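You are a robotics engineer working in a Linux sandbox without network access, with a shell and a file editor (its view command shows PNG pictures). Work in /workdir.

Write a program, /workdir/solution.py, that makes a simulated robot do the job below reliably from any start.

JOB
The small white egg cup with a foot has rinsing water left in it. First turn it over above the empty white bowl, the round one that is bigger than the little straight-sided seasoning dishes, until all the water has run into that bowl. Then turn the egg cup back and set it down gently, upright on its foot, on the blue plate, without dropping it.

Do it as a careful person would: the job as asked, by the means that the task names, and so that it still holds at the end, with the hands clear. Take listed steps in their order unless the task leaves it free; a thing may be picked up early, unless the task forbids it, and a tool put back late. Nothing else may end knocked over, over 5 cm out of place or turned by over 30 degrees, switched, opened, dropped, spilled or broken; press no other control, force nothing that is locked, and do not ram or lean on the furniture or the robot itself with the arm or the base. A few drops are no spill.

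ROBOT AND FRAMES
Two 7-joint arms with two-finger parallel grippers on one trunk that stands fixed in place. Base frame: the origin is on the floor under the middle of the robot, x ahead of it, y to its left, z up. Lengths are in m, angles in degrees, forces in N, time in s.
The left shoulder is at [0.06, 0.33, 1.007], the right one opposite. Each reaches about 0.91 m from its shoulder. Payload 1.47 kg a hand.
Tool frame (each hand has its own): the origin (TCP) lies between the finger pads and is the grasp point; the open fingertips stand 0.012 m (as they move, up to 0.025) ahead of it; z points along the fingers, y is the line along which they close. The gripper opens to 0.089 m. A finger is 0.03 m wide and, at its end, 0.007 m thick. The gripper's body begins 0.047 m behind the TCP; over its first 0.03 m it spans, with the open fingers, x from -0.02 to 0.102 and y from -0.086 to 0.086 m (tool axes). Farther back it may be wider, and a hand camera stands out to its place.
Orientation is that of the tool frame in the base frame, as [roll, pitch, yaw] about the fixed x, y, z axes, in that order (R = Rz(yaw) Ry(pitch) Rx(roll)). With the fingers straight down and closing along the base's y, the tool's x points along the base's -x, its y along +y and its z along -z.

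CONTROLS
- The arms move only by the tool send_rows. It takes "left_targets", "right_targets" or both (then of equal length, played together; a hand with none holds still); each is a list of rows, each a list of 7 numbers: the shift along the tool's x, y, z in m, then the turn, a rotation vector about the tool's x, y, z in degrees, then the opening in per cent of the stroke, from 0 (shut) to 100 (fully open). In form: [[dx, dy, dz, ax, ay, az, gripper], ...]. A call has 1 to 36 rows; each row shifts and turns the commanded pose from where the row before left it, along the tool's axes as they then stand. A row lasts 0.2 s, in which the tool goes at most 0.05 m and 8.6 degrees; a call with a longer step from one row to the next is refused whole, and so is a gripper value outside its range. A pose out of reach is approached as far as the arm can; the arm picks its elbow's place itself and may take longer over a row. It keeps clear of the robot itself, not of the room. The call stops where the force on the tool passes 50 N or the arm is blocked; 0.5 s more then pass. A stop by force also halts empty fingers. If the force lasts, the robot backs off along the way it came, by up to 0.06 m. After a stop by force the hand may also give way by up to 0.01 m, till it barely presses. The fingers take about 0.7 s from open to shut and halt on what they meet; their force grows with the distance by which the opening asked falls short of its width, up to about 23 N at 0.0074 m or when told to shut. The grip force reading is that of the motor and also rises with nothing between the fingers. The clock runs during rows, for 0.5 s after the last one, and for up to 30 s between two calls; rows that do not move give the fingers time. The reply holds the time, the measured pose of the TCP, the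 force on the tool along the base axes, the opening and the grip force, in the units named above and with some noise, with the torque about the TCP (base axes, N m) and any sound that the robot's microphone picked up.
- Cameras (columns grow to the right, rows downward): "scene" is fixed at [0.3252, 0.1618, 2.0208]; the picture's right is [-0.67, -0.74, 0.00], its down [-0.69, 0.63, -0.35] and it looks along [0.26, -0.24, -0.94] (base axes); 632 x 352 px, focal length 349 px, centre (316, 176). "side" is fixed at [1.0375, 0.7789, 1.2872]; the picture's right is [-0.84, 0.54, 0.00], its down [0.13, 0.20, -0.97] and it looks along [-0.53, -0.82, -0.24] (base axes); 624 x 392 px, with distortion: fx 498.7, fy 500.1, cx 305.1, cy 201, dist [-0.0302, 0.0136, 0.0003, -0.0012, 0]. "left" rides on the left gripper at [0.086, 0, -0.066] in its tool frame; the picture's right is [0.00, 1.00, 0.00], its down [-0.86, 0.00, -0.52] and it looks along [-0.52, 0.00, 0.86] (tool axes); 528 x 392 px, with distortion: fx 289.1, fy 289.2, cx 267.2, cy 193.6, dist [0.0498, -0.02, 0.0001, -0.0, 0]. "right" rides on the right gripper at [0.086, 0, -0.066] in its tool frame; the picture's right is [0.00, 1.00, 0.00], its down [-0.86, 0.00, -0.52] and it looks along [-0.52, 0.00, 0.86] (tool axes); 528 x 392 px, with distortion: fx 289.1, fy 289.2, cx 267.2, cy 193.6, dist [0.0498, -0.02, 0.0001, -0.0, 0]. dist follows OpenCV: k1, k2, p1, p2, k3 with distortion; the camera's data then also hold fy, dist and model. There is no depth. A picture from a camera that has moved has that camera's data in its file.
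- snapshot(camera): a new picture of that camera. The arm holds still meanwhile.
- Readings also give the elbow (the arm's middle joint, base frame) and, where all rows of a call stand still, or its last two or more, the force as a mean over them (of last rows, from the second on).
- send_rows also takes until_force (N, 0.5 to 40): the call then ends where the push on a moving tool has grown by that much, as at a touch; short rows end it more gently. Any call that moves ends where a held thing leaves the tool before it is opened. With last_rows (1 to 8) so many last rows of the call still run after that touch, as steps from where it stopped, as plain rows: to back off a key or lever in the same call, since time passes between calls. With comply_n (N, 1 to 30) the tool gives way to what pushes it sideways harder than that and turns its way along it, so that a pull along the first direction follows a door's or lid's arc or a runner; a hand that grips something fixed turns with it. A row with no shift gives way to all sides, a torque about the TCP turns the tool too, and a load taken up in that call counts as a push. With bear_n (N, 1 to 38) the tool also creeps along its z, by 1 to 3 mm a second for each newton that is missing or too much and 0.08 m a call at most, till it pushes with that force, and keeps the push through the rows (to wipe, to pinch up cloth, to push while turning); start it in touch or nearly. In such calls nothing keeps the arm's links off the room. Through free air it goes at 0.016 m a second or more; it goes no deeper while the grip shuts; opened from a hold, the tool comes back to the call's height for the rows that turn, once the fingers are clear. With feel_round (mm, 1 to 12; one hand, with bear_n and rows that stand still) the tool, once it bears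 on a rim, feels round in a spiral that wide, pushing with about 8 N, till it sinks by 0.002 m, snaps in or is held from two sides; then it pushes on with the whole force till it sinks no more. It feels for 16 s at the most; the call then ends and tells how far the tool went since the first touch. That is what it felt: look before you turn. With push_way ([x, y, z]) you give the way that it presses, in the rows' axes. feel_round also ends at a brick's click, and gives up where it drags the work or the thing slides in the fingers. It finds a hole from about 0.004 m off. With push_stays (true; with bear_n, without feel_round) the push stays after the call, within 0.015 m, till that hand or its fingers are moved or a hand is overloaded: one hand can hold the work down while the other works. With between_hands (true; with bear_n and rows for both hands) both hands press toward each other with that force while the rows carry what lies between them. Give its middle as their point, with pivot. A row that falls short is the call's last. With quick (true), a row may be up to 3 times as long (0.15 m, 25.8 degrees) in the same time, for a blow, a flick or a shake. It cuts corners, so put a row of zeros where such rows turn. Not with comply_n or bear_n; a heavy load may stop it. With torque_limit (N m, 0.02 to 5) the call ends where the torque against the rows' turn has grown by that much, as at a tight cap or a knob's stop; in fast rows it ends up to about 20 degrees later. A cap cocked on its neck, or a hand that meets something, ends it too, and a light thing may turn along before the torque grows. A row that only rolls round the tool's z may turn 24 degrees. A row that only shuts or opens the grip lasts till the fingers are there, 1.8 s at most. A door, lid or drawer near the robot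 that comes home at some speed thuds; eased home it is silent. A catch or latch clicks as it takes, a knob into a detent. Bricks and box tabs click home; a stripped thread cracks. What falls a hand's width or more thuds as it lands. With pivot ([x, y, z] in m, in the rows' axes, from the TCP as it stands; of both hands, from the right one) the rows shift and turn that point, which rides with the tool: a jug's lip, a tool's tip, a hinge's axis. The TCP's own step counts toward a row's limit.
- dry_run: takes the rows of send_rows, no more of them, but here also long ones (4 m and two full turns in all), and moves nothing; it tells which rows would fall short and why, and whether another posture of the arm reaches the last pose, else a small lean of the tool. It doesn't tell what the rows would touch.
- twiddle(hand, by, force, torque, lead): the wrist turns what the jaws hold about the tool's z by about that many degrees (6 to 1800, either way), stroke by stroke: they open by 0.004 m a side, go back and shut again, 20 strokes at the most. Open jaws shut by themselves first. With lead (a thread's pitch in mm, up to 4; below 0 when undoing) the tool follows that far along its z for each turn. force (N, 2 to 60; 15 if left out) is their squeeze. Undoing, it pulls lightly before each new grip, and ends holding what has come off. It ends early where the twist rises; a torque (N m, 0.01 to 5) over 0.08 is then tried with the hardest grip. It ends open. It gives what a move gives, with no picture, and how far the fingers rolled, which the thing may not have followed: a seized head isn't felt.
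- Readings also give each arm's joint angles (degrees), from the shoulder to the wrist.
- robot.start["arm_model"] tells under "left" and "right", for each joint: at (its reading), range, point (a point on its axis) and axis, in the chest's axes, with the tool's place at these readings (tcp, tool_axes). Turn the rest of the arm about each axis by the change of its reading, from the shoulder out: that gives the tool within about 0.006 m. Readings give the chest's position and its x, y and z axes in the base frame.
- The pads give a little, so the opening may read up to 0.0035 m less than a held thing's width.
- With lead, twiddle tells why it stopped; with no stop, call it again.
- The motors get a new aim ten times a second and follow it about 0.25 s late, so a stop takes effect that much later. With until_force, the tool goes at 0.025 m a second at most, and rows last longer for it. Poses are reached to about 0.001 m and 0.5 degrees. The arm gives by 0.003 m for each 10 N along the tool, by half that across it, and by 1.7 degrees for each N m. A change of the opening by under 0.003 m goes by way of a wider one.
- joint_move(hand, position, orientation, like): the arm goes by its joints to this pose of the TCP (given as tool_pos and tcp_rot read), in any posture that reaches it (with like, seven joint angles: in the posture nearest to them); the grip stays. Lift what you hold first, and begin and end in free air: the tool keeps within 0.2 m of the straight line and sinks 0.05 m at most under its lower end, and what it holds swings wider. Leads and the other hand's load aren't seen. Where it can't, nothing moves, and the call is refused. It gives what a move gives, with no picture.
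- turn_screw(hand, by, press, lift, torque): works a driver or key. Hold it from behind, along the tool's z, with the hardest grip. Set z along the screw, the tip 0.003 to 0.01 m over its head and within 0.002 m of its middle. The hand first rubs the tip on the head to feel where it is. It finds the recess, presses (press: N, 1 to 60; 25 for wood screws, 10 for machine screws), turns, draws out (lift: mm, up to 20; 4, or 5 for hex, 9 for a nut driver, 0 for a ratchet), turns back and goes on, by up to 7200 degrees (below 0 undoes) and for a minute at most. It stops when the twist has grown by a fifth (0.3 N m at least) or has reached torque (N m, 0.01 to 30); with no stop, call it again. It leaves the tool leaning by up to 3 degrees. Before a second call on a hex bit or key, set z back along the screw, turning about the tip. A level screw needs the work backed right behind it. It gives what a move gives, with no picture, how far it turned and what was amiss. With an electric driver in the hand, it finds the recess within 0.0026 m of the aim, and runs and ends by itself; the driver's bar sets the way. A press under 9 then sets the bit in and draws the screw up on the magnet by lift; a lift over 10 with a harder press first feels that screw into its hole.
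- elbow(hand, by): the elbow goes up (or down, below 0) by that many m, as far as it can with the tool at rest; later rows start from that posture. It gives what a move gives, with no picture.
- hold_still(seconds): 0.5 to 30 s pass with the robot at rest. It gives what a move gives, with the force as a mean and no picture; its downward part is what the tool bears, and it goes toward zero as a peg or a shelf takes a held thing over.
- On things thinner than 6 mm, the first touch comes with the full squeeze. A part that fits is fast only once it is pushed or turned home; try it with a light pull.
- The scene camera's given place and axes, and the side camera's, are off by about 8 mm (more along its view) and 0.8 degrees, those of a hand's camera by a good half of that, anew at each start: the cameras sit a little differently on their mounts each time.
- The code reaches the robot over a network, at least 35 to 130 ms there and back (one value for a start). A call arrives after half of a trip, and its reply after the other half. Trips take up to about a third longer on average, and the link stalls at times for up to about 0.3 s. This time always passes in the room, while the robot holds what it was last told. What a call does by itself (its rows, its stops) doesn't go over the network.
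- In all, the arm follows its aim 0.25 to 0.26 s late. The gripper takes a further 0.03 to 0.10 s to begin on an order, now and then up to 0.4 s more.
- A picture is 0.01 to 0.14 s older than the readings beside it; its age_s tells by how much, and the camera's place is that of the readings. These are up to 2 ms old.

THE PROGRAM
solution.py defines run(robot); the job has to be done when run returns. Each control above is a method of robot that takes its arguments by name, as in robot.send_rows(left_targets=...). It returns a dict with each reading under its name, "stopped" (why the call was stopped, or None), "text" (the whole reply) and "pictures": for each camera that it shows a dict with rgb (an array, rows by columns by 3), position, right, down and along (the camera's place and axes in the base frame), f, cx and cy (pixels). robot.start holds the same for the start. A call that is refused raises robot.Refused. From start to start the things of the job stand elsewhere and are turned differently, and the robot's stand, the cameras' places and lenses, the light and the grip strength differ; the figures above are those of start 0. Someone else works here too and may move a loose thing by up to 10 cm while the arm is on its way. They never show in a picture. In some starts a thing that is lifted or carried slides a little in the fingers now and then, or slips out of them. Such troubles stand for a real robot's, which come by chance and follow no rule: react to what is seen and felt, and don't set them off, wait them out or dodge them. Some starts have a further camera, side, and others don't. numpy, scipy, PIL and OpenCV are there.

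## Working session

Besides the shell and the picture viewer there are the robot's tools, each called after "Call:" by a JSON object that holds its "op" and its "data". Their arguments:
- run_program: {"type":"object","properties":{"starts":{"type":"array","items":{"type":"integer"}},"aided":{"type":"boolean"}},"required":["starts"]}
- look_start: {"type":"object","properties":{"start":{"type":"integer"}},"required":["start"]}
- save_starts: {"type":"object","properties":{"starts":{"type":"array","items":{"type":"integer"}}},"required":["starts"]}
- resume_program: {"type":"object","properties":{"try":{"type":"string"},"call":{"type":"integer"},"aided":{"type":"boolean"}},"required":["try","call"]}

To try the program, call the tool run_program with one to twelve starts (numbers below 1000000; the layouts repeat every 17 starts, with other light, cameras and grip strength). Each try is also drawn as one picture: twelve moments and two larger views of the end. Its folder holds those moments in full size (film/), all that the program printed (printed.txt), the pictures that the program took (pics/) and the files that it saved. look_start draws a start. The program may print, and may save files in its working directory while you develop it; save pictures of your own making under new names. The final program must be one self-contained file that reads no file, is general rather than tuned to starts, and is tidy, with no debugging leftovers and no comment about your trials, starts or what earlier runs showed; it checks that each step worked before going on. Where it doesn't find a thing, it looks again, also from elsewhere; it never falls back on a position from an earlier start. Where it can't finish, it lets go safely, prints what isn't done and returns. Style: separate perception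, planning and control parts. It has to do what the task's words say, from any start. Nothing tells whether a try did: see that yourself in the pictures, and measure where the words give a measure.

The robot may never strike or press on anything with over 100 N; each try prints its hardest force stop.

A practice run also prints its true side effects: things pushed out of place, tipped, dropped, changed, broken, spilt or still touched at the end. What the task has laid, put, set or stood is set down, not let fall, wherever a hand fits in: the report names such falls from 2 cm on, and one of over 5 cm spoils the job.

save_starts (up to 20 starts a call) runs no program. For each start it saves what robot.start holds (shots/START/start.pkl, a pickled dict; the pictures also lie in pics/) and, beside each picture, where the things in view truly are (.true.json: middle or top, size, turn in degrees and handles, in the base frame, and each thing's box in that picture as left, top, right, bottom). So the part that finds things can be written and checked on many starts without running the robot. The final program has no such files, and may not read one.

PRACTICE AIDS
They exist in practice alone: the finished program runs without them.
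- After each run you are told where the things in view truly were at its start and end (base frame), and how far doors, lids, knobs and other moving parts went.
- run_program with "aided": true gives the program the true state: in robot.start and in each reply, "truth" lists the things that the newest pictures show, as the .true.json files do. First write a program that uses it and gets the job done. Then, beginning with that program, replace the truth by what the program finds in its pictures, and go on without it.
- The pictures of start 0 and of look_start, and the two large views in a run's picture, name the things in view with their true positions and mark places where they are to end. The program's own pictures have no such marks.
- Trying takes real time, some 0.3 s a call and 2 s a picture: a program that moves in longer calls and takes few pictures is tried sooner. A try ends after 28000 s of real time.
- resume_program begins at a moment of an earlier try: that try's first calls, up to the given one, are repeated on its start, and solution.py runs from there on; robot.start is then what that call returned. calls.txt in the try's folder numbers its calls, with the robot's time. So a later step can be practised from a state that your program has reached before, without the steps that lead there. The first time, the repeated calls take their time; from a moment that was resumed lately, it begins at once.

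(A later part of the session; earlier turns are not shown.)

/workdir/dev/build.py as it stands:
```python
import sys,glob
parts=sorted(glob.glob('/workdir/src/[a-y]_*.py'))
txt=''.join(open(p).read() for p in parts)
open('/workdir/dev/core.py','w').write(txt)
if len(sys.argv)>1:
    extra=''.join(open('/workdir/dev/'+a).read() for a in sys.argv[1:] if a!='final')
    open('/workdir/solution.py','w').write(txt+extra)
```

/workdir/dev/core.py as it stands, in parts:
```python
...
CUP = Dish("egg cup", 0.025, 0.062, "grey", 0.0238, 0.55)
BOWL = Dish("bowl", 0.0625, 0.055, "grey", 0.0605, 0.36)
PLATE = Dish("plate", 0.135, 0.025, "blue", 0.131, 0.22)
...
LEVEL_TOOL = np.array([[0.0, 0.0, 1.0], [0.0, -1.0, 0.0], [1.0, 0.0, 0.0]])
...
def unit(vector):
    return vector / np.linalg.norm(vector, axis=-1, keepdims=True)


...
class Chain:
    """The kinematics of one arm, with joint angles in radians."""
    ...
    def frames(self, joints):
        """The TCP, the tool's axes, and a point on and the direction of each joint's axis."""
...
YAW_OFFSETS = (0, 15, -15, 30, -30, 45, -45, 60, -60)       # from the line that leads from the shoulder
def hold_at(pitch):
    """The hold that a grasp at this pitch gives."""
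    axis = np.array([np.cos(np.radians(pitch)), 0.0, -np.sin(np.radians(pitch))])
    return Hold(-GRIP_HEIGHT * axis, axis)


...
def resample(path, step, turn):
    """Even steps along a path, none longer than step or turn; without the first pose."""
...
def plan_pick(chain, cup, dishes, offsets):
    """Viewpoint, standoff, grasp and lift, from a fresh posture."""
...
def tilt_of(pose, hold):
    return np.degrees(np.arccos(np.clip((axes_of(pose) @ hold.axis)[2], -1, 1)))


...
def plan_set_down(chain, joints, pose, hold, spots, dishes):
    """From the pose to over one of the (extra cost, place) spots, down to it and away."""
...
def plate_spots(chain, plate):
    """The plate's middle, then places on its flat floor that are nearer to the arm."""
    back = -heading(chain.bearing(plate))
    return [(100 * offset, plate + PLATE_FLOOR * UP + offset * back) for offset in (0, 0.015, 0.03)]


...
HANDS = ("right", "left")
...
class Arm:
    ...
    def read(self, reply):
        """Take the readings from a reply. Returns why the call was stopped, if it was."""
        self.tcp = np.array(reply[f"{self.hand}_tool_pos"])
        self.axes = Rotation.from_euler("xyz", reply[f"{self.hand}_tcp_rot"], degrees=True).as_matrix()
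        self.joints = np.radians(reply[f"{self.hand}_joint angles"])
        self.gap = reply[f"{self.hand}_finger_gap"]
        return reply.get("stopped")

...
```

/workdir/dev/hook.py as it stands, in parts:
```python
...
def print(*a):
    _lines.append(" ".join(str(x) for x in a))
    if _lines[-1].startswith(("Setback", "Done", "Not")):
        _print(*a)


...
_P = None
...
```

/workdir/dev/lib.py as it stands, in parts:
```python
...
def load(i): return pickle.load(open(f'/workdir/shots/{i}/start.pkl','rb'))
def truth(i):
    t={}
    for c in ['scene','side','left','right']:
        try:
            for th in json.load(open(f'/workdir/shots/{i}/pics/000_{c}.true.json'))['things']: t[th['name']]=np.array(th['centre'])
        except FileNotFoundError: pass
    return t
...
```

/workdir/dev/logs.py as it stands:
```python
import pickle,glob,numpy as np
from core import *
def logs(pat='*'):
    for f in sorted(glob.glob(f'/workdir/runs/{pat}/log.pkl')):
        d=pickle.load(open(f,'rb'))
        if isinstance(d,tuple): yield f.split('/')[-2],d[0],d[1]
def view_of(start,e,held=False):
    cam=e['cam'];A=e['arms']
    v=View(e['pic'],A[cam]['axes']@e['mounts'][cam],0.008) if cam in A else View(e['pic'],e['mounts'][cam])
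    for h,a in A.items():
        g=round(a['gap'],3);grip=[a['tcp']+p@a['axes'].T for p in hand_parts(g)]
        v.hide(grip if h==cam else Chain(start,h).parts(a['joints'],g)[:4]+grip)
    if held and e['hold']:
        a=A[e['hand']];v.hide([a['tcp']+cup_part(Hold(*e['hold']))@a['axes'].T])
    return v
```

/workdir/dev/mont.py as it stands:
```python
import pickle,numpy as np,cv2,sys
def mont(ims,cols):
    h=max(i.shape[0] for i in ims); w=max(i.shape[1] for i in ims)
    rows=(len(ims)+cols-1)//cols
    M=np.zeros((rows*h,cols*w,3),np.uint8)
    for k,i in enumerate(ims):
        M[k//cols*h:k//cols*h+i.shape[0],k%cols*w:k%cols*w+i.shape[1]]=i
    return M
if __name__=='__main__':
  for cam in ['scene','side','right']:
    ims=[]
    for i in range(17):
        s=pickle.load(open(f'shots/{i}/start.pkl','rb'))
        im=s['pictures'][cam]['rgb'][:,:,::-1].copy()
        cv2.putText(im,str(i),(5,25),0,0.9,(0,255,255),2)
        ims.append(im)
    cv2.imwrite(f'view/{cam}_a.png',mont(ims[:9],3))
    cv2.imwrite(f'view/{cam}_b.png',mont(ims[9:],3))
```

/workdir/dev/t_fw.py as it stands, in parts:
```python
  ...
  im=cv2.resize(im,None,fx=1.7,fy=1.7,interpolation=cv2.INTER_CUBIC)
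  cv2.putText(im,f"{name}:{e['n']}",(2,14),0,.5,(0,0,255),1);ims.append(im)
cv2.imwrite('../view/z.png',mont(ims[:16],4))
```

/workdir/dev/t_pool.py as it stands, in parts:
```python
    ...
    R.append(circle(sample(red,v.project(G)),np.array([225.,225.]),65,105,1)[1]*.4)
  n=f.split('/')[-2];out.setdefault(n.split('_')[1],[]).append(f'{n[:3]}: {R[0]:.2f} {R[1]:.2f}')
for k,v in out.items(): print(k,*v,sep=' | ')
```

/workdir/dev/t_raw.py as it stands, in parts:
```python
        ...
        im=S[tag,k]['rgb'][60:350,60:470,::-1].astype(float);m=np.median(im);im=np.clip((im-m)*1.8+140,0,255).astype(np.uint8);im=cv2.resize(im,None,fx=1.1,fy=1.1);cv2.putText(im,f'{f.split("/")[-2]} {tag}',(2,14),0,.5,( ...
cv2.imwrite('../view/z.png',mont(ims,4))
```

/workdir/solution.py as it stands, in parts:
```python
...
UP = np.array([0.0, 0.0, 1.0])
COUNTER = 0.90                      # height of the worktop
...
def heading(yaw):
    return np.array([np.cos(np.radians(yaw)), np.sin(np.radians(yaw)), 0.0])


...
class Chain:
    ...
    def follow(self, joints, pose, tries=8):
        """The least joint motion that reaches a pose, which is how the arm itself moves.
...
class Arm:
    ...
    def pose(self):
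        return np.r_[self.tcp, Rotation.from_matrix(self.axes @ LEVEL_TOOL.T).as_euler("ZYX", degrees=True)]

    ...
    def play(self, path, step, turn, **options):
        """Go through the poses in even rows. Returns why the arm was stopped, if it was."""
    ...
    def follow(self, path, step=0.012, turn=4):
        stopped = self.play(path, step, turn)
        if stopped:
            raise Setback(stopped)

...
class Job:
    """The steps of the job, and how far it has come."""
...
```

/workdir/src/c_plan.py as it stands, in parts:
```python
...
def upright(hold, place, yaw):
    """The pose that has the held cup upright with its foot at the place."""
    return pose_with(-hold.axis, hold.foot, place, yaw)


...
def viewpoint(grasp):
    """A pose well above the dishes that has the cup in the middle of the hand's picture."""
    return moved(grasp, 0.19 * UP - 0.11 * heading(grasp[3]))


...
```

View /workdir/view/z.png

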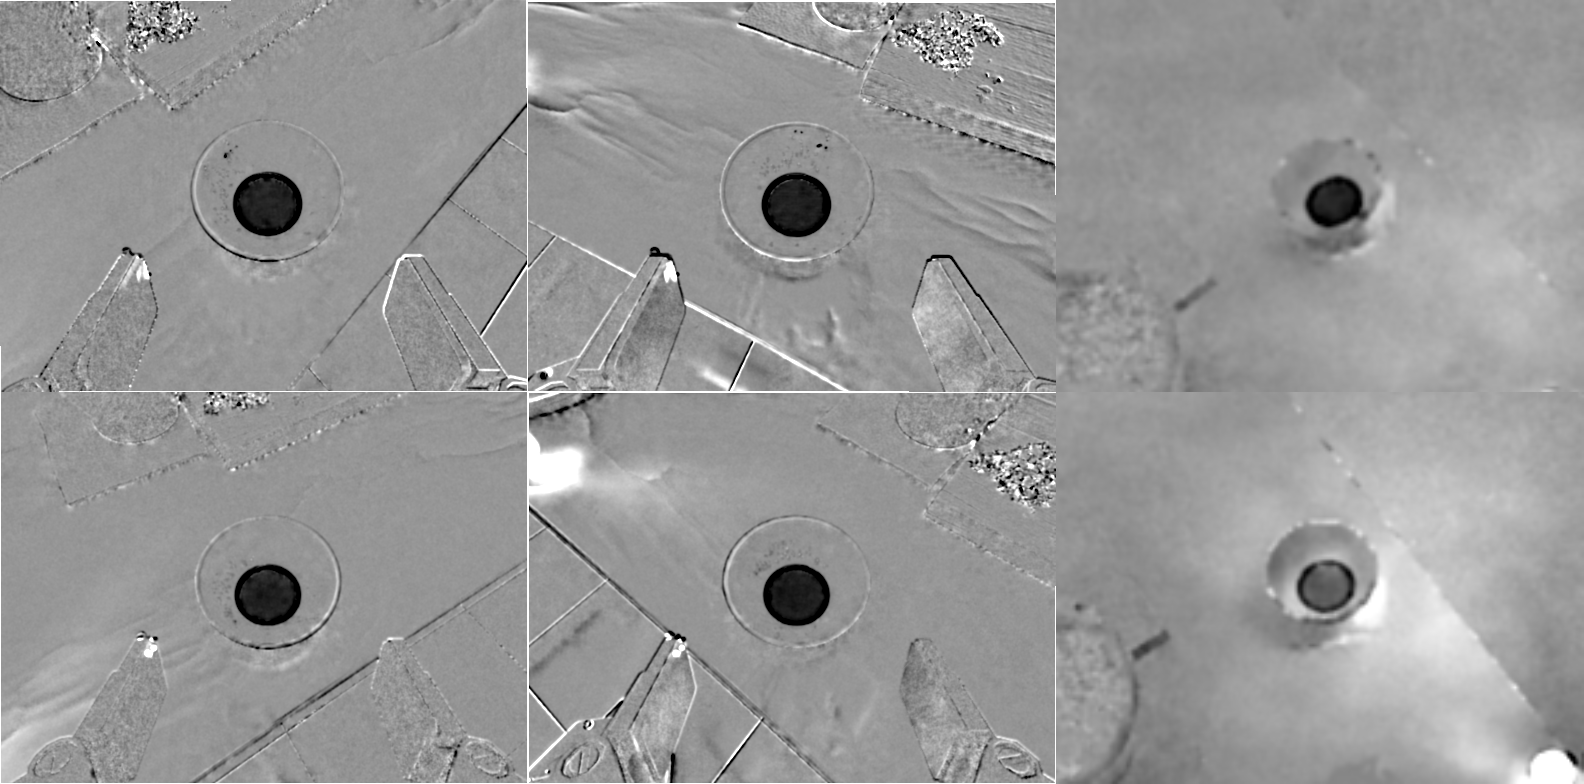

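```bash
cd /workdir/dev && python3 - <<'E'
from logs import *
from mont import mont
ims=[]
for pat in ('015_start521','016_start521','017_start521','020_start521','017_start9','020_start9'):
  for name,start,L in logs(pat):
    H=[e for e in L if e['cam']==e['hand'] and e['hold']]
    s=''
    for e in H[:6]:
        a=e['arms'][e['hand']];p=Rotation.from_matrix(a['axes']@LEVEL_TOOL.T).as_euler('ZYX',degrees=True)
        print(name,e['n'],p.round(),np.degrees(a['joints']).round())
    for e in (H[0],H[1],H[3],H[4]):
        im=cv2.resize(e['pic']['rgb'][222:392,170:370,::-1],None,fx=1.15,fy=1.15);cv2.putText(im,f"{name}:{e['n']}",(2,14),0,.45,(0,0,255),1);ims.append(im)
cv2.imwrite('../view/z.png',mont(ims,8))
E
grep -h "send_rows" ../runs/020_start521/calls.txt | head -14; grep -h "send_rows" ../runs/017_start521/calls.txt | head -14
```

```text
015_start521 18 [24. 30. -0.] [ 23.  23.   3. 125.   3. -28.  -3.]
015_start521 20 [24. 30. -0.] [ 24.  14.   2. 124.   4. -18.  -3.]
015_start521 21 [24. 30. -0.] [ 24.  14.   2. 124.   4. -18.  -3.]
015_start521 25 [-69.  30.   0.] [  72.   85. -100.  108.   44.   49.   46.]
015_start521 27 [-69.  45. -13.] [ 69.  71. -98. 103.  42.  57.  28.]
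015_start521 28 [-69.  45. -13.] [ 69.  71. -98. 103.  42.  57.  28.]
016_start521 18 [25. 30.  0.] [ 24.  23.   0. 125.   1. -28.  -1.]
016_start521 20 [25. 30.  0.] [ 24.  14.   1. 124.   1. -18.  -1.]
016_start521 21 [25. 30.  0.] [ 24.  14.   1. 124.   1. -18.  -1.]
016_start521 25 [-69.  30.   0.] [  72.   85. -100.  108.   44.   49.   45.]
016_start521 27 [-69.  45. -13.] [ 69.  71. -99. 103.  42.  57.  28.]
016_start521 28 [-69.  45. -13.] [ 69.  71. -99. 103.  42.  57.  28.]
017_start521 20 [24. 30.  0.] [ 23.  23.   2. 125.   2. -29.  -2.]
017_start521 22 [25. 30.  0.] [ 23.  14.   2. 124.   2. -17.  -2.]
017_start521 23 [25. 30.  0.] [ 23.  14.   2. 124.   2. -17.  -2.]
017_start521 27 [-14.  30.  -0.] [ 13.   4. -19. 136.  19. -21. -13.]
017_start521 29 [-18.  48. -17.] [ 77.  24. -90. 123.  48.  20. -43.]
017_start521 30 [-18.  48. -17.] [ 77.  24. -90. 123.  48.  20. -43.]
020_start521 20 [25. 30.  0.] [ 21.  23.   5. 126.   4. -28.  -4.]
020_start521 22 [25. 30.  0.] [ 22.  14.   4. 124.   5. -17.  -5.]
020_start521 23 [25. 30.  0.] [ 22.  14.   4. 124.   5. -17.  -5.]
020_start521 27 [-69.  30.   0.] [  72.   86. -100.  108.   45.   49.   45.]
020_start521 29 [-70.  45. -13.] [ 69.  71. -98. 102.  42.  58.  28.]
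020_start521 30 [-70.  45. -13.] [ 69.  71. -98. 102.  42.  58.  28.]
017_start9 20 [36. 30.  0.] [ 36.  22.  -1. 127.  -3. -30.   2.]
017_start9 22 [36. 30.  0.] [ 35.  12.  -0. 126.  -4. -18.   3.]
017_start9 23 [36. 30.  0.] [ 35.  12.  -0. 126.  -4. -18.   3.]
017_start9 27 [ 4. 30. -0.] [ 25.  -1. -18. 143.   9. -22.  -7.]
017_start9 29 [ 4. 45. 13.] [-48.  -7.  55. 133.  18.   6.   2.]
017_start9 30 [ 4. 45. 13.] [-48.  -7.  55. 133.  18.   6.   2.]
020_start9 20 [36. 30.  0.] [ 38.  22.  -4. 127.  -5. -29.   5.]
020_start9 22 [36. 30. -0.] [ 38.  12.  -3. 126.  -6. -18.   5.]
020_start9 23 [36. 30. -0.] [ 38.  12.  -3. 126.  -6. -18.   5.]
020_start9 27 [-57.  30.   0.] [  90.   86. -101.  113.   44.   49.   44.]
020_start9 29 [-56.  45. -13.] [  87.   71. -101.  108.   43.   57.   26.]
020_start9 30 [-56.  45. -13.] [  87.   71. -101.  108.   43.   57.   26.]
4 13.5 s send_rows
11 20.8 s send_rows
15 22.8 s send_rows
19 25.1 s send_rows
21 27.1 s send_rows
23 29.6 s send_rows
28 37.9 s send_rows
30 40.2 s send_rows
35 43.1 s send_rows
38 47.0 s send_rows
41 51.0 s send_rows
44 54.2 s send_rows
47 57.2 s send_rows
50 60.1 s send_rows
4 13.1 s send_rows
11 20.3 s send_rows
15 22.6 s send_rows
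19 25.0 s send_rows
21 27.0 s send_rows
23 29.5 s send_rows
28 38.6 s send_rows
30 41.4 s send_rows
35 49.8 s send_rows
36 51.3 s send_rows
38 62.4 s send_rows
39 63.2 s send_rows
44 72.0 s send_rows
45 73.0 s send_rows
```

View /workdir/view/z.png

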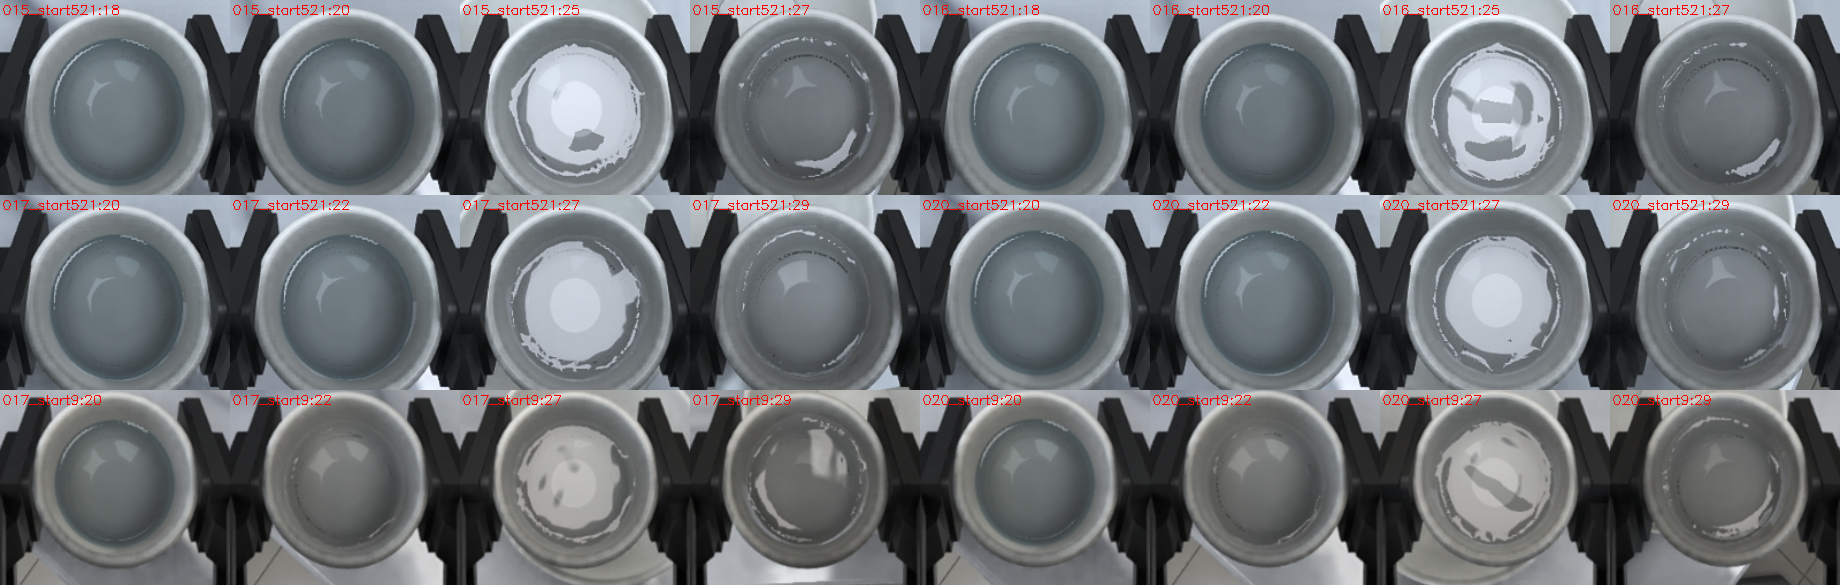

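```bash
cd /workdir && cat > dev/pool.py <<'E'


# ---- practice-only: pour, then picture the pool and stop ----
_shots = {}


def _pool(self):
    bowl = _shots["bowl"] = np.array([*_P.truth["dip bowl"]["centre"][:2], COUNTER])
    arm = self.arm
    yaw = arm.pose[3]
    for k, (side, back) in enumerate(((0.0, 0.10), (0.02, 0.085))):
        arm.play([np.r_[bowl + 0.15 * UP - back * heading(yaw) + side * heading(yaw + 90), yaw, 42, 0]], 0.02, 5)
        _shots["after", k] = dict(_P._robot.snapshot(camera=arm.hand)["pictures"][arm.hand])
    _pickle.dump(_shots, open("inspect.pkl", "wb"))
    raise SystemExit


Job.set_on_plate = _pool
_pp = plan_pour


def plan_pour(*a):
    p = _pp(*a)
    if p and _P.job.hold:
        _shots["pour"] = p.path, tuple(_P.job.hold)
    return p


_run3 = run


def run(robot):
    with suppress(SystemExit):
        _run3(robot)
E
cat > dev/variant.sh <<'E'
#!/bin/bash
# variant.sh TURN LEAD [extra hook]
cd /workdir; python3 dev/build.py hook.py pool.py $3
sed -i "s/arm.follow(path\[dry:drained\], 0.02, 4)/arm.follow(path[dry:drained], 0.02, $1)/; s/(0, 0.018, 0.018, 0)/(0, $2, $2, 0)/" solution.py
grep -c "0.02, $1)" solution.py
E
chmod +x dev/variant.sh; dev/variant.sh 4 0.018
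```

```text
1
```

Call:
{"op": "run_program", "data": {"starts": [521,9,236], "aided": true}}

```text
start 521: the program ran to its end; ended at 61 s after 40 calls; force stops 0; side effects: egg cup is still touched; picture: runs/021_start521/film.png
truly, at the start (base frame, m): egg cup middle [0.659, -0.055, 0.931], turned -144.0 degrees; dip bowl middle [0.67, -0.436, 0.927], turned 30.0 degrees; dinner plate middle [0.664, 0.228, 0.912], turned 101.0 degrees
truly, at the end (base frame, m): egg cup middle [0.588, -0.395, 1.032], turned 178.0 degrees; dip bowl middle [0.67, -0.436, 0.927], turned 31.0 degrees; dinner plate middle [0.664, 0.228, 0.912], turned 101.0 degrees; roasted shallot piece middle [0.933, -0.362, 0.957], turned -108.0 degrees; top drawer middle [0.797, -0.5, 0.779], slid to 0.0 (shut 0.0, open 0.475); roasted shallot piece middle [0.945, -0.348, 0.955], turned 48.0 degrees; spring onion slice middle [0.946, -0.367, 0.952], turned -168.0 degrees; roasted shallot piece middle [0.958, -0.348, 0.947], turned 56.0 degrees; clay mortar middle [0.98, -0.38, 0.984], turned -90.0 degrees; yellow cloth middle [0.967, -0.348, 0.903], its own corners [[0.874, -0.255, 0.903], [0.868, -0.432, 0.903], [1.055, -0.438, 0.906], [1.06, -0.262, 0.903]], 100% lying open; wooden pestle middle [1.04, -0.352, 1.061], turned -168.0 degrees
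truly, parts that move: kitchen scale tare button slides from 0 (shut) to 2 (open) mm: -0 at the start, -0 to -0 on the way, -0 at the end; top drawer slides from 0 (shut) to 475 (open) mm: 0 at the start, 0 to 0 on the way, 0 at the end; second drawer slides from 0 (shut) to 475 (open) mm: 0 at the start, 0 to 0 on the way, 0 at the end

start 9: the program ran to its end; ended at 79 s after 56 calls; force stops 0; side effects: egg cup is still touched; picture: runs/021_start9/film.png
truly, at the start (base frame, m): egg cup middle [0.588, 0.049, 0.931], turned 10.0 degrees; dip bowl middle [0.655, -0.293, 0.927], turned 169.0 degrees; dinner plate middle [0.71, 0.26, 0.912], turned -90.0 degrees
truly, at the end (base frame, m): egg cup middle [0.58, -0.243, 1.032], turned -47.0 degrees; dip bowl middle [0.655, -0.293, 0.927], turned 169.0 degrees; dinner plate middle [0.71, 0.26, 0.912], turned -90.0 degrees; top drawer middle [0.797, -0.4, 0.779], slid to 0.0 (shut 0.0, open 0.475); clay mortar middle [0.98, -0.28, 0.984], turned -90.0 degrees; yellow cloth middle [0.967, -0.248, 0.903], its own corners [[0.874, -0.155, 0.903], [0.868, -0.332, 0.903], [1.055, -0.338, 0.906], [1.06, -0.162, 0.903]], 100% lying open; roasted tomato middle [0.942, -0.012, 0.925], turned 35.0 degrees; wooden pestle middle [1.04, -0.252, 1.061], turned -168.0 degrees
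truly, parts that move: kitchen scale tare button slides from 0 (shut) to 2 (open) mm: -0 at the start, -0 to -0 on the way, -0 at the end; top drawer slides from 0 (shut) to 475 (open) mm: 0 at the start, 0 to 0 on the way, 0 at the end; second drawer slides from 0 (shut) to 475 (open) mm: 0 at the start, 0 to 0 on the way, 0 at the end
Setback: the right hand fell short of its aim.

start 236: the program ran to its end; ended at 58 s after 41 calls; force stops 0; side effects: egg cup is still touched; picture: runs/021_start236/film.png
truly, at the start (base frame, m): egg cup middle [0.819, -0.182, 0.931], turned 162.0 degrees; dip bowl middle [0.759, -0.347, 0.927], turned -143.0 degrees; dinner plate middle [0.744, 0.337, 0.912], turned -178.0 degrees
truly, at the end (base frame, m): egg cup middle [0.733, -0.259, 1.032], turned 134.0 degrees; dip bowl middle [0.759, -0.347, 0.927], turned -143.0 degrees; dinner plate middle [0.744, 0.337, 0.912], turned -178.0 degrees; roasted shallot piece middle [0.995, -0.298, 0.955], turned 47.0 degrees; roasted shallot piece middle [1.008, -0.298, 0.947], turned 56.0 degrees; clay mortar middle [1.03, -0.331, 0.984], turned -90.0 degrees; roasted shallot piece middle [1.015, -0.355, 0.941], turned -6.0 degrees; yellow cloth middle [1.017, -0.299, 0.903], its own corners [[0.924, -0.205, 0.903], [0.918, -0.382, 0.903], [1.105, -0.388, 0.906], [1.11, -0.212, 0.903]], 100% lying open; top drawer middle [0.847, -0.45, 0.779], slid to 0.0 (shut 0.0, open 0.475); wooden pestle middle [1.09, -0.303, 1.061], turned -168.0 degrees; roasted tomato middle [0.992, -0.062, 0.925], turned 35.0 degrees; side plate middle [1.01, -0.03, 0.91], turned -90.0 degrees; roasted tomato middle [0.99, 0.002, 0.925], turned -20.0 degrees; roasted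 tomato middle [1.045, -0.03, 0.926], turned -160.0 degrees
truly, parts that move: top drawer slides from 0 (shut) to 475 (open) mm: 0 at the start, 0 to 0 on the way, 0 at the end; second drawer slides from 0 (shut) to 475 (open) mm: 0 at the start, 0 to 0 on the way, 0 at the end
```

```bash
cd /workdir && dev/variant.sh 8.4 0.018
```

```text
1
```

Call:
{"op": "run_program", "data": {"starts": [521,9,236], "aided": true}}

```text
start 521: the program ran to its end; ended at 58 s after 40 calls; force stops 0; side effects: egg cup is still touched; picture: runs/022_start521/film.png
truly, at the start (base frame, m): egg cup middle [0.659, -0.055, 0.931], turned -144.0 degrees; dip bowl middle [0.67, -0.436, 0.927], turned 30.0 degrees; dinner plate middle [0.664, 0.228, 0.912], turned 101.0 degrees
truly, at the end (base frame, m): egg cup middle [0.59, -0.394, 1.032], turned 178.0 degrees; dip bowl middle [0.67, -0.436, 0.927], turned 31.0 degrees; dinner plate middle [0.664, 0.228, 0.912], turned 101.0 degrees; roasted shallot piece middle [0.933, -0.362, 0.957], turned -108.0 degrees; top drawer middle [0.797, -0.5, 0.779], slid to 0.0 (shut 0.0, open 0.475); roasted shallot piece middle [0.945, -0.348, 0.955], turned 48.0 degrees; spring onion slice middle [0.946, -0.367, 0.952], turned -168.0 degrees; roasted shallot piece middle [0.958, -0.348, 0.947], turned 56.0 degrees; clay mortar middle [0.98, -0.38, 0.984], turned -90.0 degrees; yellow cloth middle [0.967, -0.348, 0.903], its own corners [[0.874, -0.255, 0.903], [0.868, -0.432, 0.903], [1.055, -0.438, 0.906], [1.06, -0.262, 0.903]], 100% lying open; wooden pestle middle [1.04, -0.352, 1.061], turned -168.0 degrees
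truly, parts that move: kitchen scale tare button slides from 0 (shut) to 2 (open) mm: -0 at the start, -0 to -0 on the way, -0 at the end; top drawer slides from 0 (shut) to 475 (open) mm: 0 at the start, 0 to 0 on the way, 0 at the end; second drawer slides from 0 (shut) to 475 (open) mm: 0 at the start, 0 to 0 on the way, 0 at the end

start 9: the program ran to its end; ended at 58 s after 40 calls; force stops 0; side effects: egg cup is still touched; picture: runs/022_start9/film.png
truly, at the start (base frame, m): egg cup middle [0.588, 0.049, 0.931], turned 10.0 degrees; dip bowl middle [0.655, -0.293, 0.927], turned 169.0 degrees; dinner plate middle [0.71, 0.26, 0.912], turned -90.0 degrees
truly, at the end (base frame, m): egg cup middle [0.622, -0.208, 1.032], turned -83.0 degrees; dip bowl middle [0.655, -0.293, 0.927], turned 169.0 degrees; dinner plate middle [0.71, 0.26, 0.912], turned -90.0 degrees; clay mortar middle [0.98, -0.28, 0.984], turned -90.0 degrees; top drawer middle [0.797, -0.4, 0.779], slid to 0.0 (shut 0.0, open 0.475); yellow cloth middle [0.967, -0.248, 0.903], its own corners [[0.874, -0.155, 0.903], [0.868, -0.332, 0.903], [1.055, -0.338, 0.906], [1.06, -0.162, 0.903]], 100% lying open; roasted tomato middle [0.942, -0.012, 0.925], turned 35.0 degrees; wooden pestle middle [1.04, -0.252, 1.061], turned -168.0 degrees; roasted tomato middle [0.94, 0.052, 0.925], turned -20.0 degrees; side plate middle [0.96, 0.02, 0.91], turned -90.0 degrees
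truly, parts that move: kitchen scale tare button slides from 0 (shut) to 2 (open) mm: -0 at the start, -0 to -0 on the way, -0 at the end; top drawer slides from 0 (shut) to 475 (open) mm: 0 at the start, 0 to 0 on the way, 0 at the end; second drawer slides from 0 (shut) to 475 (open) mm: 0 at the start, 0 to 0 on the way, 0 at the end

start 236: the program ran to its end; ended at 52 s after 40 calls; force stops 0; side effects: egg cup is still touched; picture: runs/022_start236/film.png
truly, at the start (base frame, m): egg cup middle [0.819, -0.182, 0.931], turned 162.0 degrees; dip bowl middle [0.759, -0.347, 0.927], turned -143.0 degrees; dinner plate middle [0.744, 0.337, 0.912], turned -178.0 degrees
truly, at the end (base frame, m): egg cup middle [0.735, -0.259, 1.034], turned 133.0 degrees; dip bowl middle [0.759, -0.347, 0.927], turned -143.0 degrees; dinner plate middle [0.744, 0.337, 0.912], turned -178.0 degrees; roasted shallot piece middle [0.995, -0.298, 0.955], turned 47.0 degrees; roasted shallot piece middle [1.008, -0.298, 0.947], turned 56.0 degrees; clay mortar middle [1.03, -0.331, 0.984], turned -90.0 degrees; roasted shallot piece middle [1.015, -0.355, 0.941], turned -6.0 degrees; yellow cloth middle [1.017, -0.299, 0.903], its own corners [[0.924, -0.205, 0.903], [0.918, -0.382, 0.903], [1.105, -0.388, 0.906], [1.11, -0.212, 0.903]], 100% lying open; top drawer middle [0.847, -0.45, 0.779], slid to 0.0 (shut 0.0, open 0.475); wooden pestle middle [1.09, -0.303, 1.061], turned -168.0 degrees; roasted tomato middle [0.992, -0.062, 0.925], turned 35.0 degrees; side plate middle [1.01, -0.03, 0.91], turned -90.0 degrees; roasted tomato middle [0.99, 0.002, 0.925], turned -20.0 degrees; roasted tomato middle [1.045, -0.03, 0.926], turned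 -160.0 degrees
truly, parts that move: top drawer slides from 0 (shut) to 475 (open) mm: 0 at the start, 0 to 0 on the way, 0 at the end; second drawer slides from 0 (shut) to 475 (open) mm: 0 at the start, 0 to 0 on the way, 0 at the end
```

```bash
cd /workdir/dev && sed -i "s/f'{n\[:3\]}: {R\[0\]:.2f} {R\[1\]:.2f}'/f'{n[:3]} y{S[\"pour\"][0][1][3]:.0f}: {R[0]:.2f} {R[1]:.2f}'/" t_pool.py && python3 t_pool.py '017*' '02*'
```

```text
start0 | 017 y-8: 32.93 32.99
start11 | 017 y-14: 33.36 33.32
start12 | 017 y-9: 34.94 34.93
start13 | 017 y-51: 33.96 33.91 | 020 y-51: 33.77 33.74
start16 | 017 y-47: 33.80 33.81
start236 | 017 y-61: 34.08 34.01 | 020 y-61: 33.97 33.95 | 021 y-61: 34.01 34.04 | 022 y-61: 34.10 34.10
start521 | 017 y-14: 34.30 34.32 | 020 y-69: 32.97 32.97 | 021 y-14: 34.29 34.30 | 022 y-14: 34.26 34.29
start9 | 017 y4: 32.72 32.73 | 020 y-56: 31.69 31.66 | 021 y-21: 32.57 32.62 | 022 y-56: 32.68 32.66
```

```bash
cd /workdir && grep -v "look " runs/021_start9/notes.txt | cut -c1-230 | head -12; python3 dev/build.py; cd dev && cat > t_swiv.py <<'E'
from core import *
import core,lib,sys,time
np.set_printoptions(precision=2,suppress=True,linewidth=200)
def posture(self,pose):
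    bearing=self.bearing(pose[:3]);sg=np.sign(self.directions[0,2])
    joints=np.radians([bearing*sg,25,0,110,0,-20,0]);ahead=np.r_[pose[:3],bearing,pose[4:]]
    r=self.follow(joints,ahead,25)
    if not r: return None
    joints=r[0]
    # swing the elbow round the shoulder-wrist line
    for _ in range(abs(SW)//5):
        tcp,axes,P,D=self.frames(joints);J=np.vstack([np.cross(D,tcp-P).T,D.T]);n=np.linalg.svd(J)[2][-1]
        v=sum(n[i]*np.cross(D[i],P[3]-P[i]) for i in range(3));ax=unit(P[5]-P[1]);rad=P[3]-P[1];rad-=ax*(ax@rad)
        rate=v@np.cross(ax,rad)/(rad@rad)
        r=self.follow(joints+np.clip(n*np.radians(5)*np.sign(SW)/rate,-.5,.5),ahead,25)
        if not r: return None
        joints=r[0]
    for step in np.linspace(ahead,pose,6):
        r=self.follow(joints,step,25)
        if r: joints=r[0]
    return joints if r else None
Chain.posture=posture
def stats(c,j,path):
    s=[];el=[];rate=[]
    for p in resample(path,.025,7):
        k,m=c.follow(j,p);rate.append(np.degrees(np.abs(k-j).max()));j=k;s.append(m);el.append(c.frames(j)[2][3])
    el=np.array(el);return f'sig {min(s):.3f} rate {max(rate):3.0f} elb y {el[:,1].min():.2f}..{el[:,1].max():.2f} z {el[:,2].min():.2f}'
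for i in map(int,sys.argv[1:]):
    s=lib.load(i);T=lib.truth(i);P={d:np.array([*T[n][:2],.9]) for d,n in((CUP,'egg cup'),(BOWL,'dip bowl'),(PLATE,'dinner plate'))}
    D=[(BOWL,P[BOWL]),(PLATE,P[PLATE])];c=Chain(s,'right')
    for SW in(0,30,60,-30,-60):
        p=plan_pick(c,P[CUP],D,YAW_OFFSETS)
        if not p: print(i,SW,'nopick');continue
        hold=hold_at(p.path[-1][4]);q=plan_pour(c,p.joints,p.path[-1],hold,P[BOWL],D)
        if not q: print(i,SW,'nopour');continue
        d=plan_set_down(c,q.joints,q.path[1],hold,plate_spots(c,P[PLATE]),D)
        print(f'{i:2} sw{SW:4} pick y{p.path[0][3]:4.0f} {p.cost:4.1f} pour y{q.path[1][3]:4.0f} side {np.sign(q.path[5][5]):2.0f} {q.cost:4.1f} tilt {tilt_of(q.path[-1],hold):.0f}',stats(c,p.joints,q.path),'down',d and round(d.cost,1))
E
python3 t_swiv.py 9 11 0 3 > o0.txt & python3 t_swiv.py 4 8 7 12 > o1.txt; wait; cat o0.txt o1.txt
```

```text
 16  19.8 open gap 88.9 line 0.16 mid [-16.2   0.4   9.9] | true mid [-16.3   1.6   7.9] tilt 0 nominal 0.1
 18  21.8 hold gap 49.2 line 0.18 mid [-16.   -0.9  10.3] | true mid [-16.    0.5   8.7] tilt 1 nominal 0.4
 20  24.4 hold gap 49.2 line 0.15 mid [-15.4  -1.    9.7] | true mid [-16.1   0.2   8.4] tilt 1 nominal 0.1
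 25  32.6 hold gap 49.2 line 0.46 mid [-15.6  -0.2  10.7] | true mid [-15.9   1.1   8.9] tilt 0 nominal 0.3
 27  34.9 hold gap 49.2 line 0.30 mid [-15.9  -1.5   9.9] | true mid [-15.5   0.    7.7] tilt 18 nominal 18.4
   call 31 send_rows t=40.2: {'right hand out of reach, approached as far as the arm can': 'row 18 (row 18: joint 6, 7 at its end (1 is at the shoulder); short by 0.001 m and 3.0 degrees)'}
   call 32 send_rows t=41.1: {'right hand out of reach, approached as far as the arm can': 'row 1 (row 1: joint 6, 7 at its end (1 is at the shoulder); short by 0.004 m and 2.0 degrees)'}
Setback: the right hand fell short of its aim.
 41  50.8 hold gap 49.2 line 0.52 mid [-16.   -1.4  10.3] | true mid [-16.4   0.3   8. ] tilt 1 nominal 0.2
 43  53.1 hold gap 49.2 line 0.19 mid [-15.1  -1.4  10.2] | true mid [-16.3   0.2   8.2] tilt 17 nominal 18.3
 52  76.0 hold gap 49.2 line 0.11 mid [-15.6  -1.4  10.4] | true mid [-16.1  -0.1   8.6] tilt 1 nominal 0.1
hand right mounts {'scene': array([-0. , -0.7,  0. ]), 'right': array([ 4.6, -1.9, -8.9]), 'left': array([ 0.7, -0.1,  1. ]), 'side': array([-3.3, 12.4,  0. ])} t 79.1
 9 sw   0 pick y  36  1.3 pour y -51 side  1 17.1 tilt 135 sig 0.025 rate  21 elb y -0.25..-0.04 z 1.04 down 3.0
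 9 sw  30 pick y -24  1.7 pour y -56 side -1  5.9 tilt 165 sig 0.098 rate  10 elb y -0.26..-0.13 z 1.23 down 3.6
 9 sw  60 pick y  36  1.5 pour y  14 side -1  5.2 tilt 165 sig 0.082 rate  12 elb y -0.59..-0.37 z 1.14 down None
 9 sw -30 pick y  -9  1.6 pour y -31 side -1  5.0 tilt 165 sig 0.121 rate   7 elb y -0.14..-0.04 z 1.04 down 2.9
 9 sw -60 pick y  36  1.5 pour y  -6 side  1  4.9 tilt 165 sig 0.080 rate  12 elb y -0.28..-0.07 z 1.15 down 2.9
11 sw   0 pick y  25  1.3 pour y -70 side -1 10.6 tilt 165 sig 0.045 rate  18 elb y -0.26..-0.05 z 1.00 down 2.5
11 sw  30 pick y -35  1.7 pour y -70 side -1  6.4 tilt 165 sig 0.110 rate  10 elb y -0.28..-0.13 z 1.22 down 2.9
11 sw  60 pick y  25  1.5 pour y   0 side -1  5.2 tilt 165 sig 0.105 rate  13 elb y -0.60..-0.40 z 1.14 down None
11 sw -30 pick y -20  1.5 pour y -35 side  1  5.2 tilt 165 sig 0.065 rate   9 elb y -0.29..-0.04 z 1.06 down 2.4
11 sw -60 pick y  25  1.5 pour y -20 side  1  4.9 tilt 165 sig 0.104 rate  13 elb y -0.31..-0.07 z 1.15 down 2.2
 0 sw   0 pick y  23  1.3 pour y  -8 side -1  6.0 tilt 165 sig 0.023 rate  33 elb y -0.32..-0.06 z 1.03 down 2.5
 0 sw  30 pick y -37  1.7 pour y -63 side -1  6.0 tilt 165 sig 0.117 rate  10 elb y -0.27..-0.15 z 1.22 down 2.7
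 0 sw  60 pick y  23  1.5 pour y   7 side -1  5.0 tilt 165 sig 0.117 rate  12 elb y -0.59..-0.39 z 1.13 down None
 0 sw -30 pick y -22  1.6 pour y -28 side  1  5.1 tilt 165 sig 0.082 rate   9 elb y -0.27..-0.04 z 1.07 down 2.2
 0 sw -60 pick y  23  1.5 pour y -13 side  1  4.7 tilt 165 sig 0.117 rate  12 elb y -0.29..-0.07 z 1.14 down 2.1
 3 sw   0 pick y  27  1.4 pour y  14 side  1  5.5 tilt 165 sig 0.056 rate  11 elb y -0.38..-0.31 z 1.29 down 3.7
 3 sw  30 pick y -33  1.7 pour y -51 side -1  5.6 tilt 165 sig 0.092 rate  11 elb y -0.33..-0.20 z 1.27 down 3.0
 3 sw  60 pick y  27  1.6 pour y  19 side -1  4.9 tilt 165 sig 0.069 rate  11 elb y -0.60..-0.34 z 1.13 down None
 3 sw -30 pick y -18  1.7 pour y -26 side -1  4.6 tilt 165 sig 0.130 rate   7 elb y -0.13..-0.04 z 1.05 down 2.5
 3 sw -60 pick y  27  1.6 pour y  -1 side  1  4.6 tilt 165 sig 0.066 rate  12 elb y -0.31..-0.07 z 1.14 down 2.4
 4 sw   0 pick y -25  1.5 pour y -46 side -1  6.0 tilt 165 sig 0.154 rate  10 elb y -0.31..-0.24 z 1.25 down 2.3
 4 sw  30 pick y -25  1.5 pour y -46 side -1  6.5 tilt 165 sig 0.076 rate  11 elb y -0.33..-0.29 z 1.23 down 2.7
 4 sw  60 pick y -25  1.5 pour y -31 side -1  7.2 tilt 165 sig 0.022 rate  20 elb y -0.47..-0.27 z 1.22 down 3.5
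 4 sw -30 pick y -25  1.5 pour y -21 side -1  5.2 tilt 165 sig 0.128 rate   7 elb y -0.14..-0.04 z 1.06 down 2.2
 4 sw -60 pick y -10  1.5 pour y -11 side  1  4.8 tilt 165 sig 0.107 rate   7 elb y -0.21..-0.04 z 1.06 down 2.0
 8 sw   0 pick y -34  1.7 pour y -49 side -1  5.1 tilt 165 sig 0.106 rate   8 elb y -0.22..-0.10 z 1.19 down 2.7
 8 sw  30 pick y -34  1.7 pour y -49 side -1  5.4 tilt 165 sig 0.129 rate  11 elb y -0.25..-0.18 z 1.25 down 2.9
 8 sw  60 pick y  11  1.8 pour y -19 side -1  5.2 tilt 165 sig 0.071 rate  10 elb y -0.48..-0.38 z 1.19 down None
 8 sw -30 pick y -19  1.7 pour y -24 side -1  4.6 tilt 165 sig 0.116 rate   7 elb y -0.13..-0.04 z 1.04 down 2.4
 8 sw -60 pick y  -4  1.7 pour y -14 side  1  4.0 tilt 165 sig 0.094 rate   7 elb y -0.20..-0.04 z 1.04 down 2.2
 7 sw   0 pick y -40  1.8 pour y -67 side -1  6.0 tilt 165 sig 0.102 rate   7 elb y -0.26..-0.09 z 1.17 down 2.4
 7 sw  30 pick y -40  1.7 pour y -67 side -1  6.2 tilt 165 sig 0.140 rate  11 elb y -0.30..-0.24 z 1.26 down 2.2
 7 sw  60 pick y  20  1.7 pour y   3 side -1  4.7 tilt 165 sig 0.082 rate  10 elb y -0.61..-0.39 z 1.10 down 3.2
 7 sw -30 pick y -25  1.8 pour y -32 side  1  5.2 tilt 165 sig 0.049 rate  11 elb y -0.29..-0.05 z 1.07 down 2.1
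 7 sw -60 pick y  20  1.7 pour y -17 side  1  4.9 tilt 165 sig 0.075 rate  12 elb y -0.30..-0.06 z 1.13 down 1.7
12 sw   0 pick y  25  1.3 pour y  -9 side -1  5.2 tilt 165 sig 0.043 rate  17 elb y -0.32..-0.10 z 1.14 down 1.8
12 sw  30 pick y -35  1.7 pour y -64 side -1  6.2 tilt 165 sig 0.109 rate  10 elb y -0.28..-0.17 z 1.21 down 2.3
12 sw  60 pick y  25  1.5 pour y   6 side -1  4.9 tilt 165 sig 0.137 rate  11 elb y -0.59..-0.40 z 1.13 down 3.2
12 sw -30 pick y -20  1.6 pour y -29 side  1  5.1 tilt 165 sig 0.114 rate   9 elb y -0.26..-0.04 z 1.07 down 1.9
12 sw -60 pick y  25  1.5 pour y -14 side  1  4.9 tilt 165 sig 0.137 rate  11 elb y -0.29..-0.07 z 1.13 down 1.6
```

```bash
cd /workdir/dev && python3 - <<'E'
import sys;sys.argv=['x']
exec(open('t_swiv.py').read())
s=lib.load(9)
for h in HANDS:
  c=Chain(s,h);print(h,c.directions[0])
  for cup in([.59,.05],[.66,-.18],[.8,-.04]):
    cup=np.array([*cup,.9])*[1,1 if h=='right' else -1,1];v=viewpoint(upright(hold_at(30),cup,c.bearing(cup)))
    for SW in(-60,60):
        j=c.posture(v);print(SW,round(c.bearing(cup)),np.degrees(j).round(),c.frames(j)[2][3])
E
```

```text
right [0. 0. 1.]
-60 36 [-46. -60.  60. 130.  97.  49. -60.] [-0.07 -0.12  1.18]
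60 36 [118. -60. -60. 130. -97.  49.  60.] [ 0.21 -0.52  1.18]
-60 14 [-62. -63.  55. 136.  95.  51. -59.] [-0.02 -0.09  1.17]
60 14 [ 91. -63. -55. 136. -95.  51.  59.] [ 0.11 -0.58  1.17]
-60 21 [ 91.  53. -97. 102.  97.  42. -55.] [ 0.11 -0.1   1.19]
60 21 [-49.  53.  97. 102. -97.  42.  55.] [ 0.25 -0.47  1.19]
left [ 0.  0. -1.]
-60 -36 [118. -60. -60. 130. -97.  49.  60.] [0.21 0.52 1.18]
60 -36 [-46. -60.  60. 130.  97.  49. -60.] [-0.07  0.12  1.18]
-60 -14 [ 90. -63. -55. 136. -95.  51.  59.] [0.1  0.58 1.17]
60 -14 [-62. -63.  55. 136.  95.  51. -59.] [-0.02  0.09  1.17]
-60 -21 [-49.  53.  97. 102. -97.  42.  55.] [0.25 0.47 1.19]
60 -21 [ 91.  53. -97. 102.  97.  42. -55.] [0.11 0.1  1.19]
```

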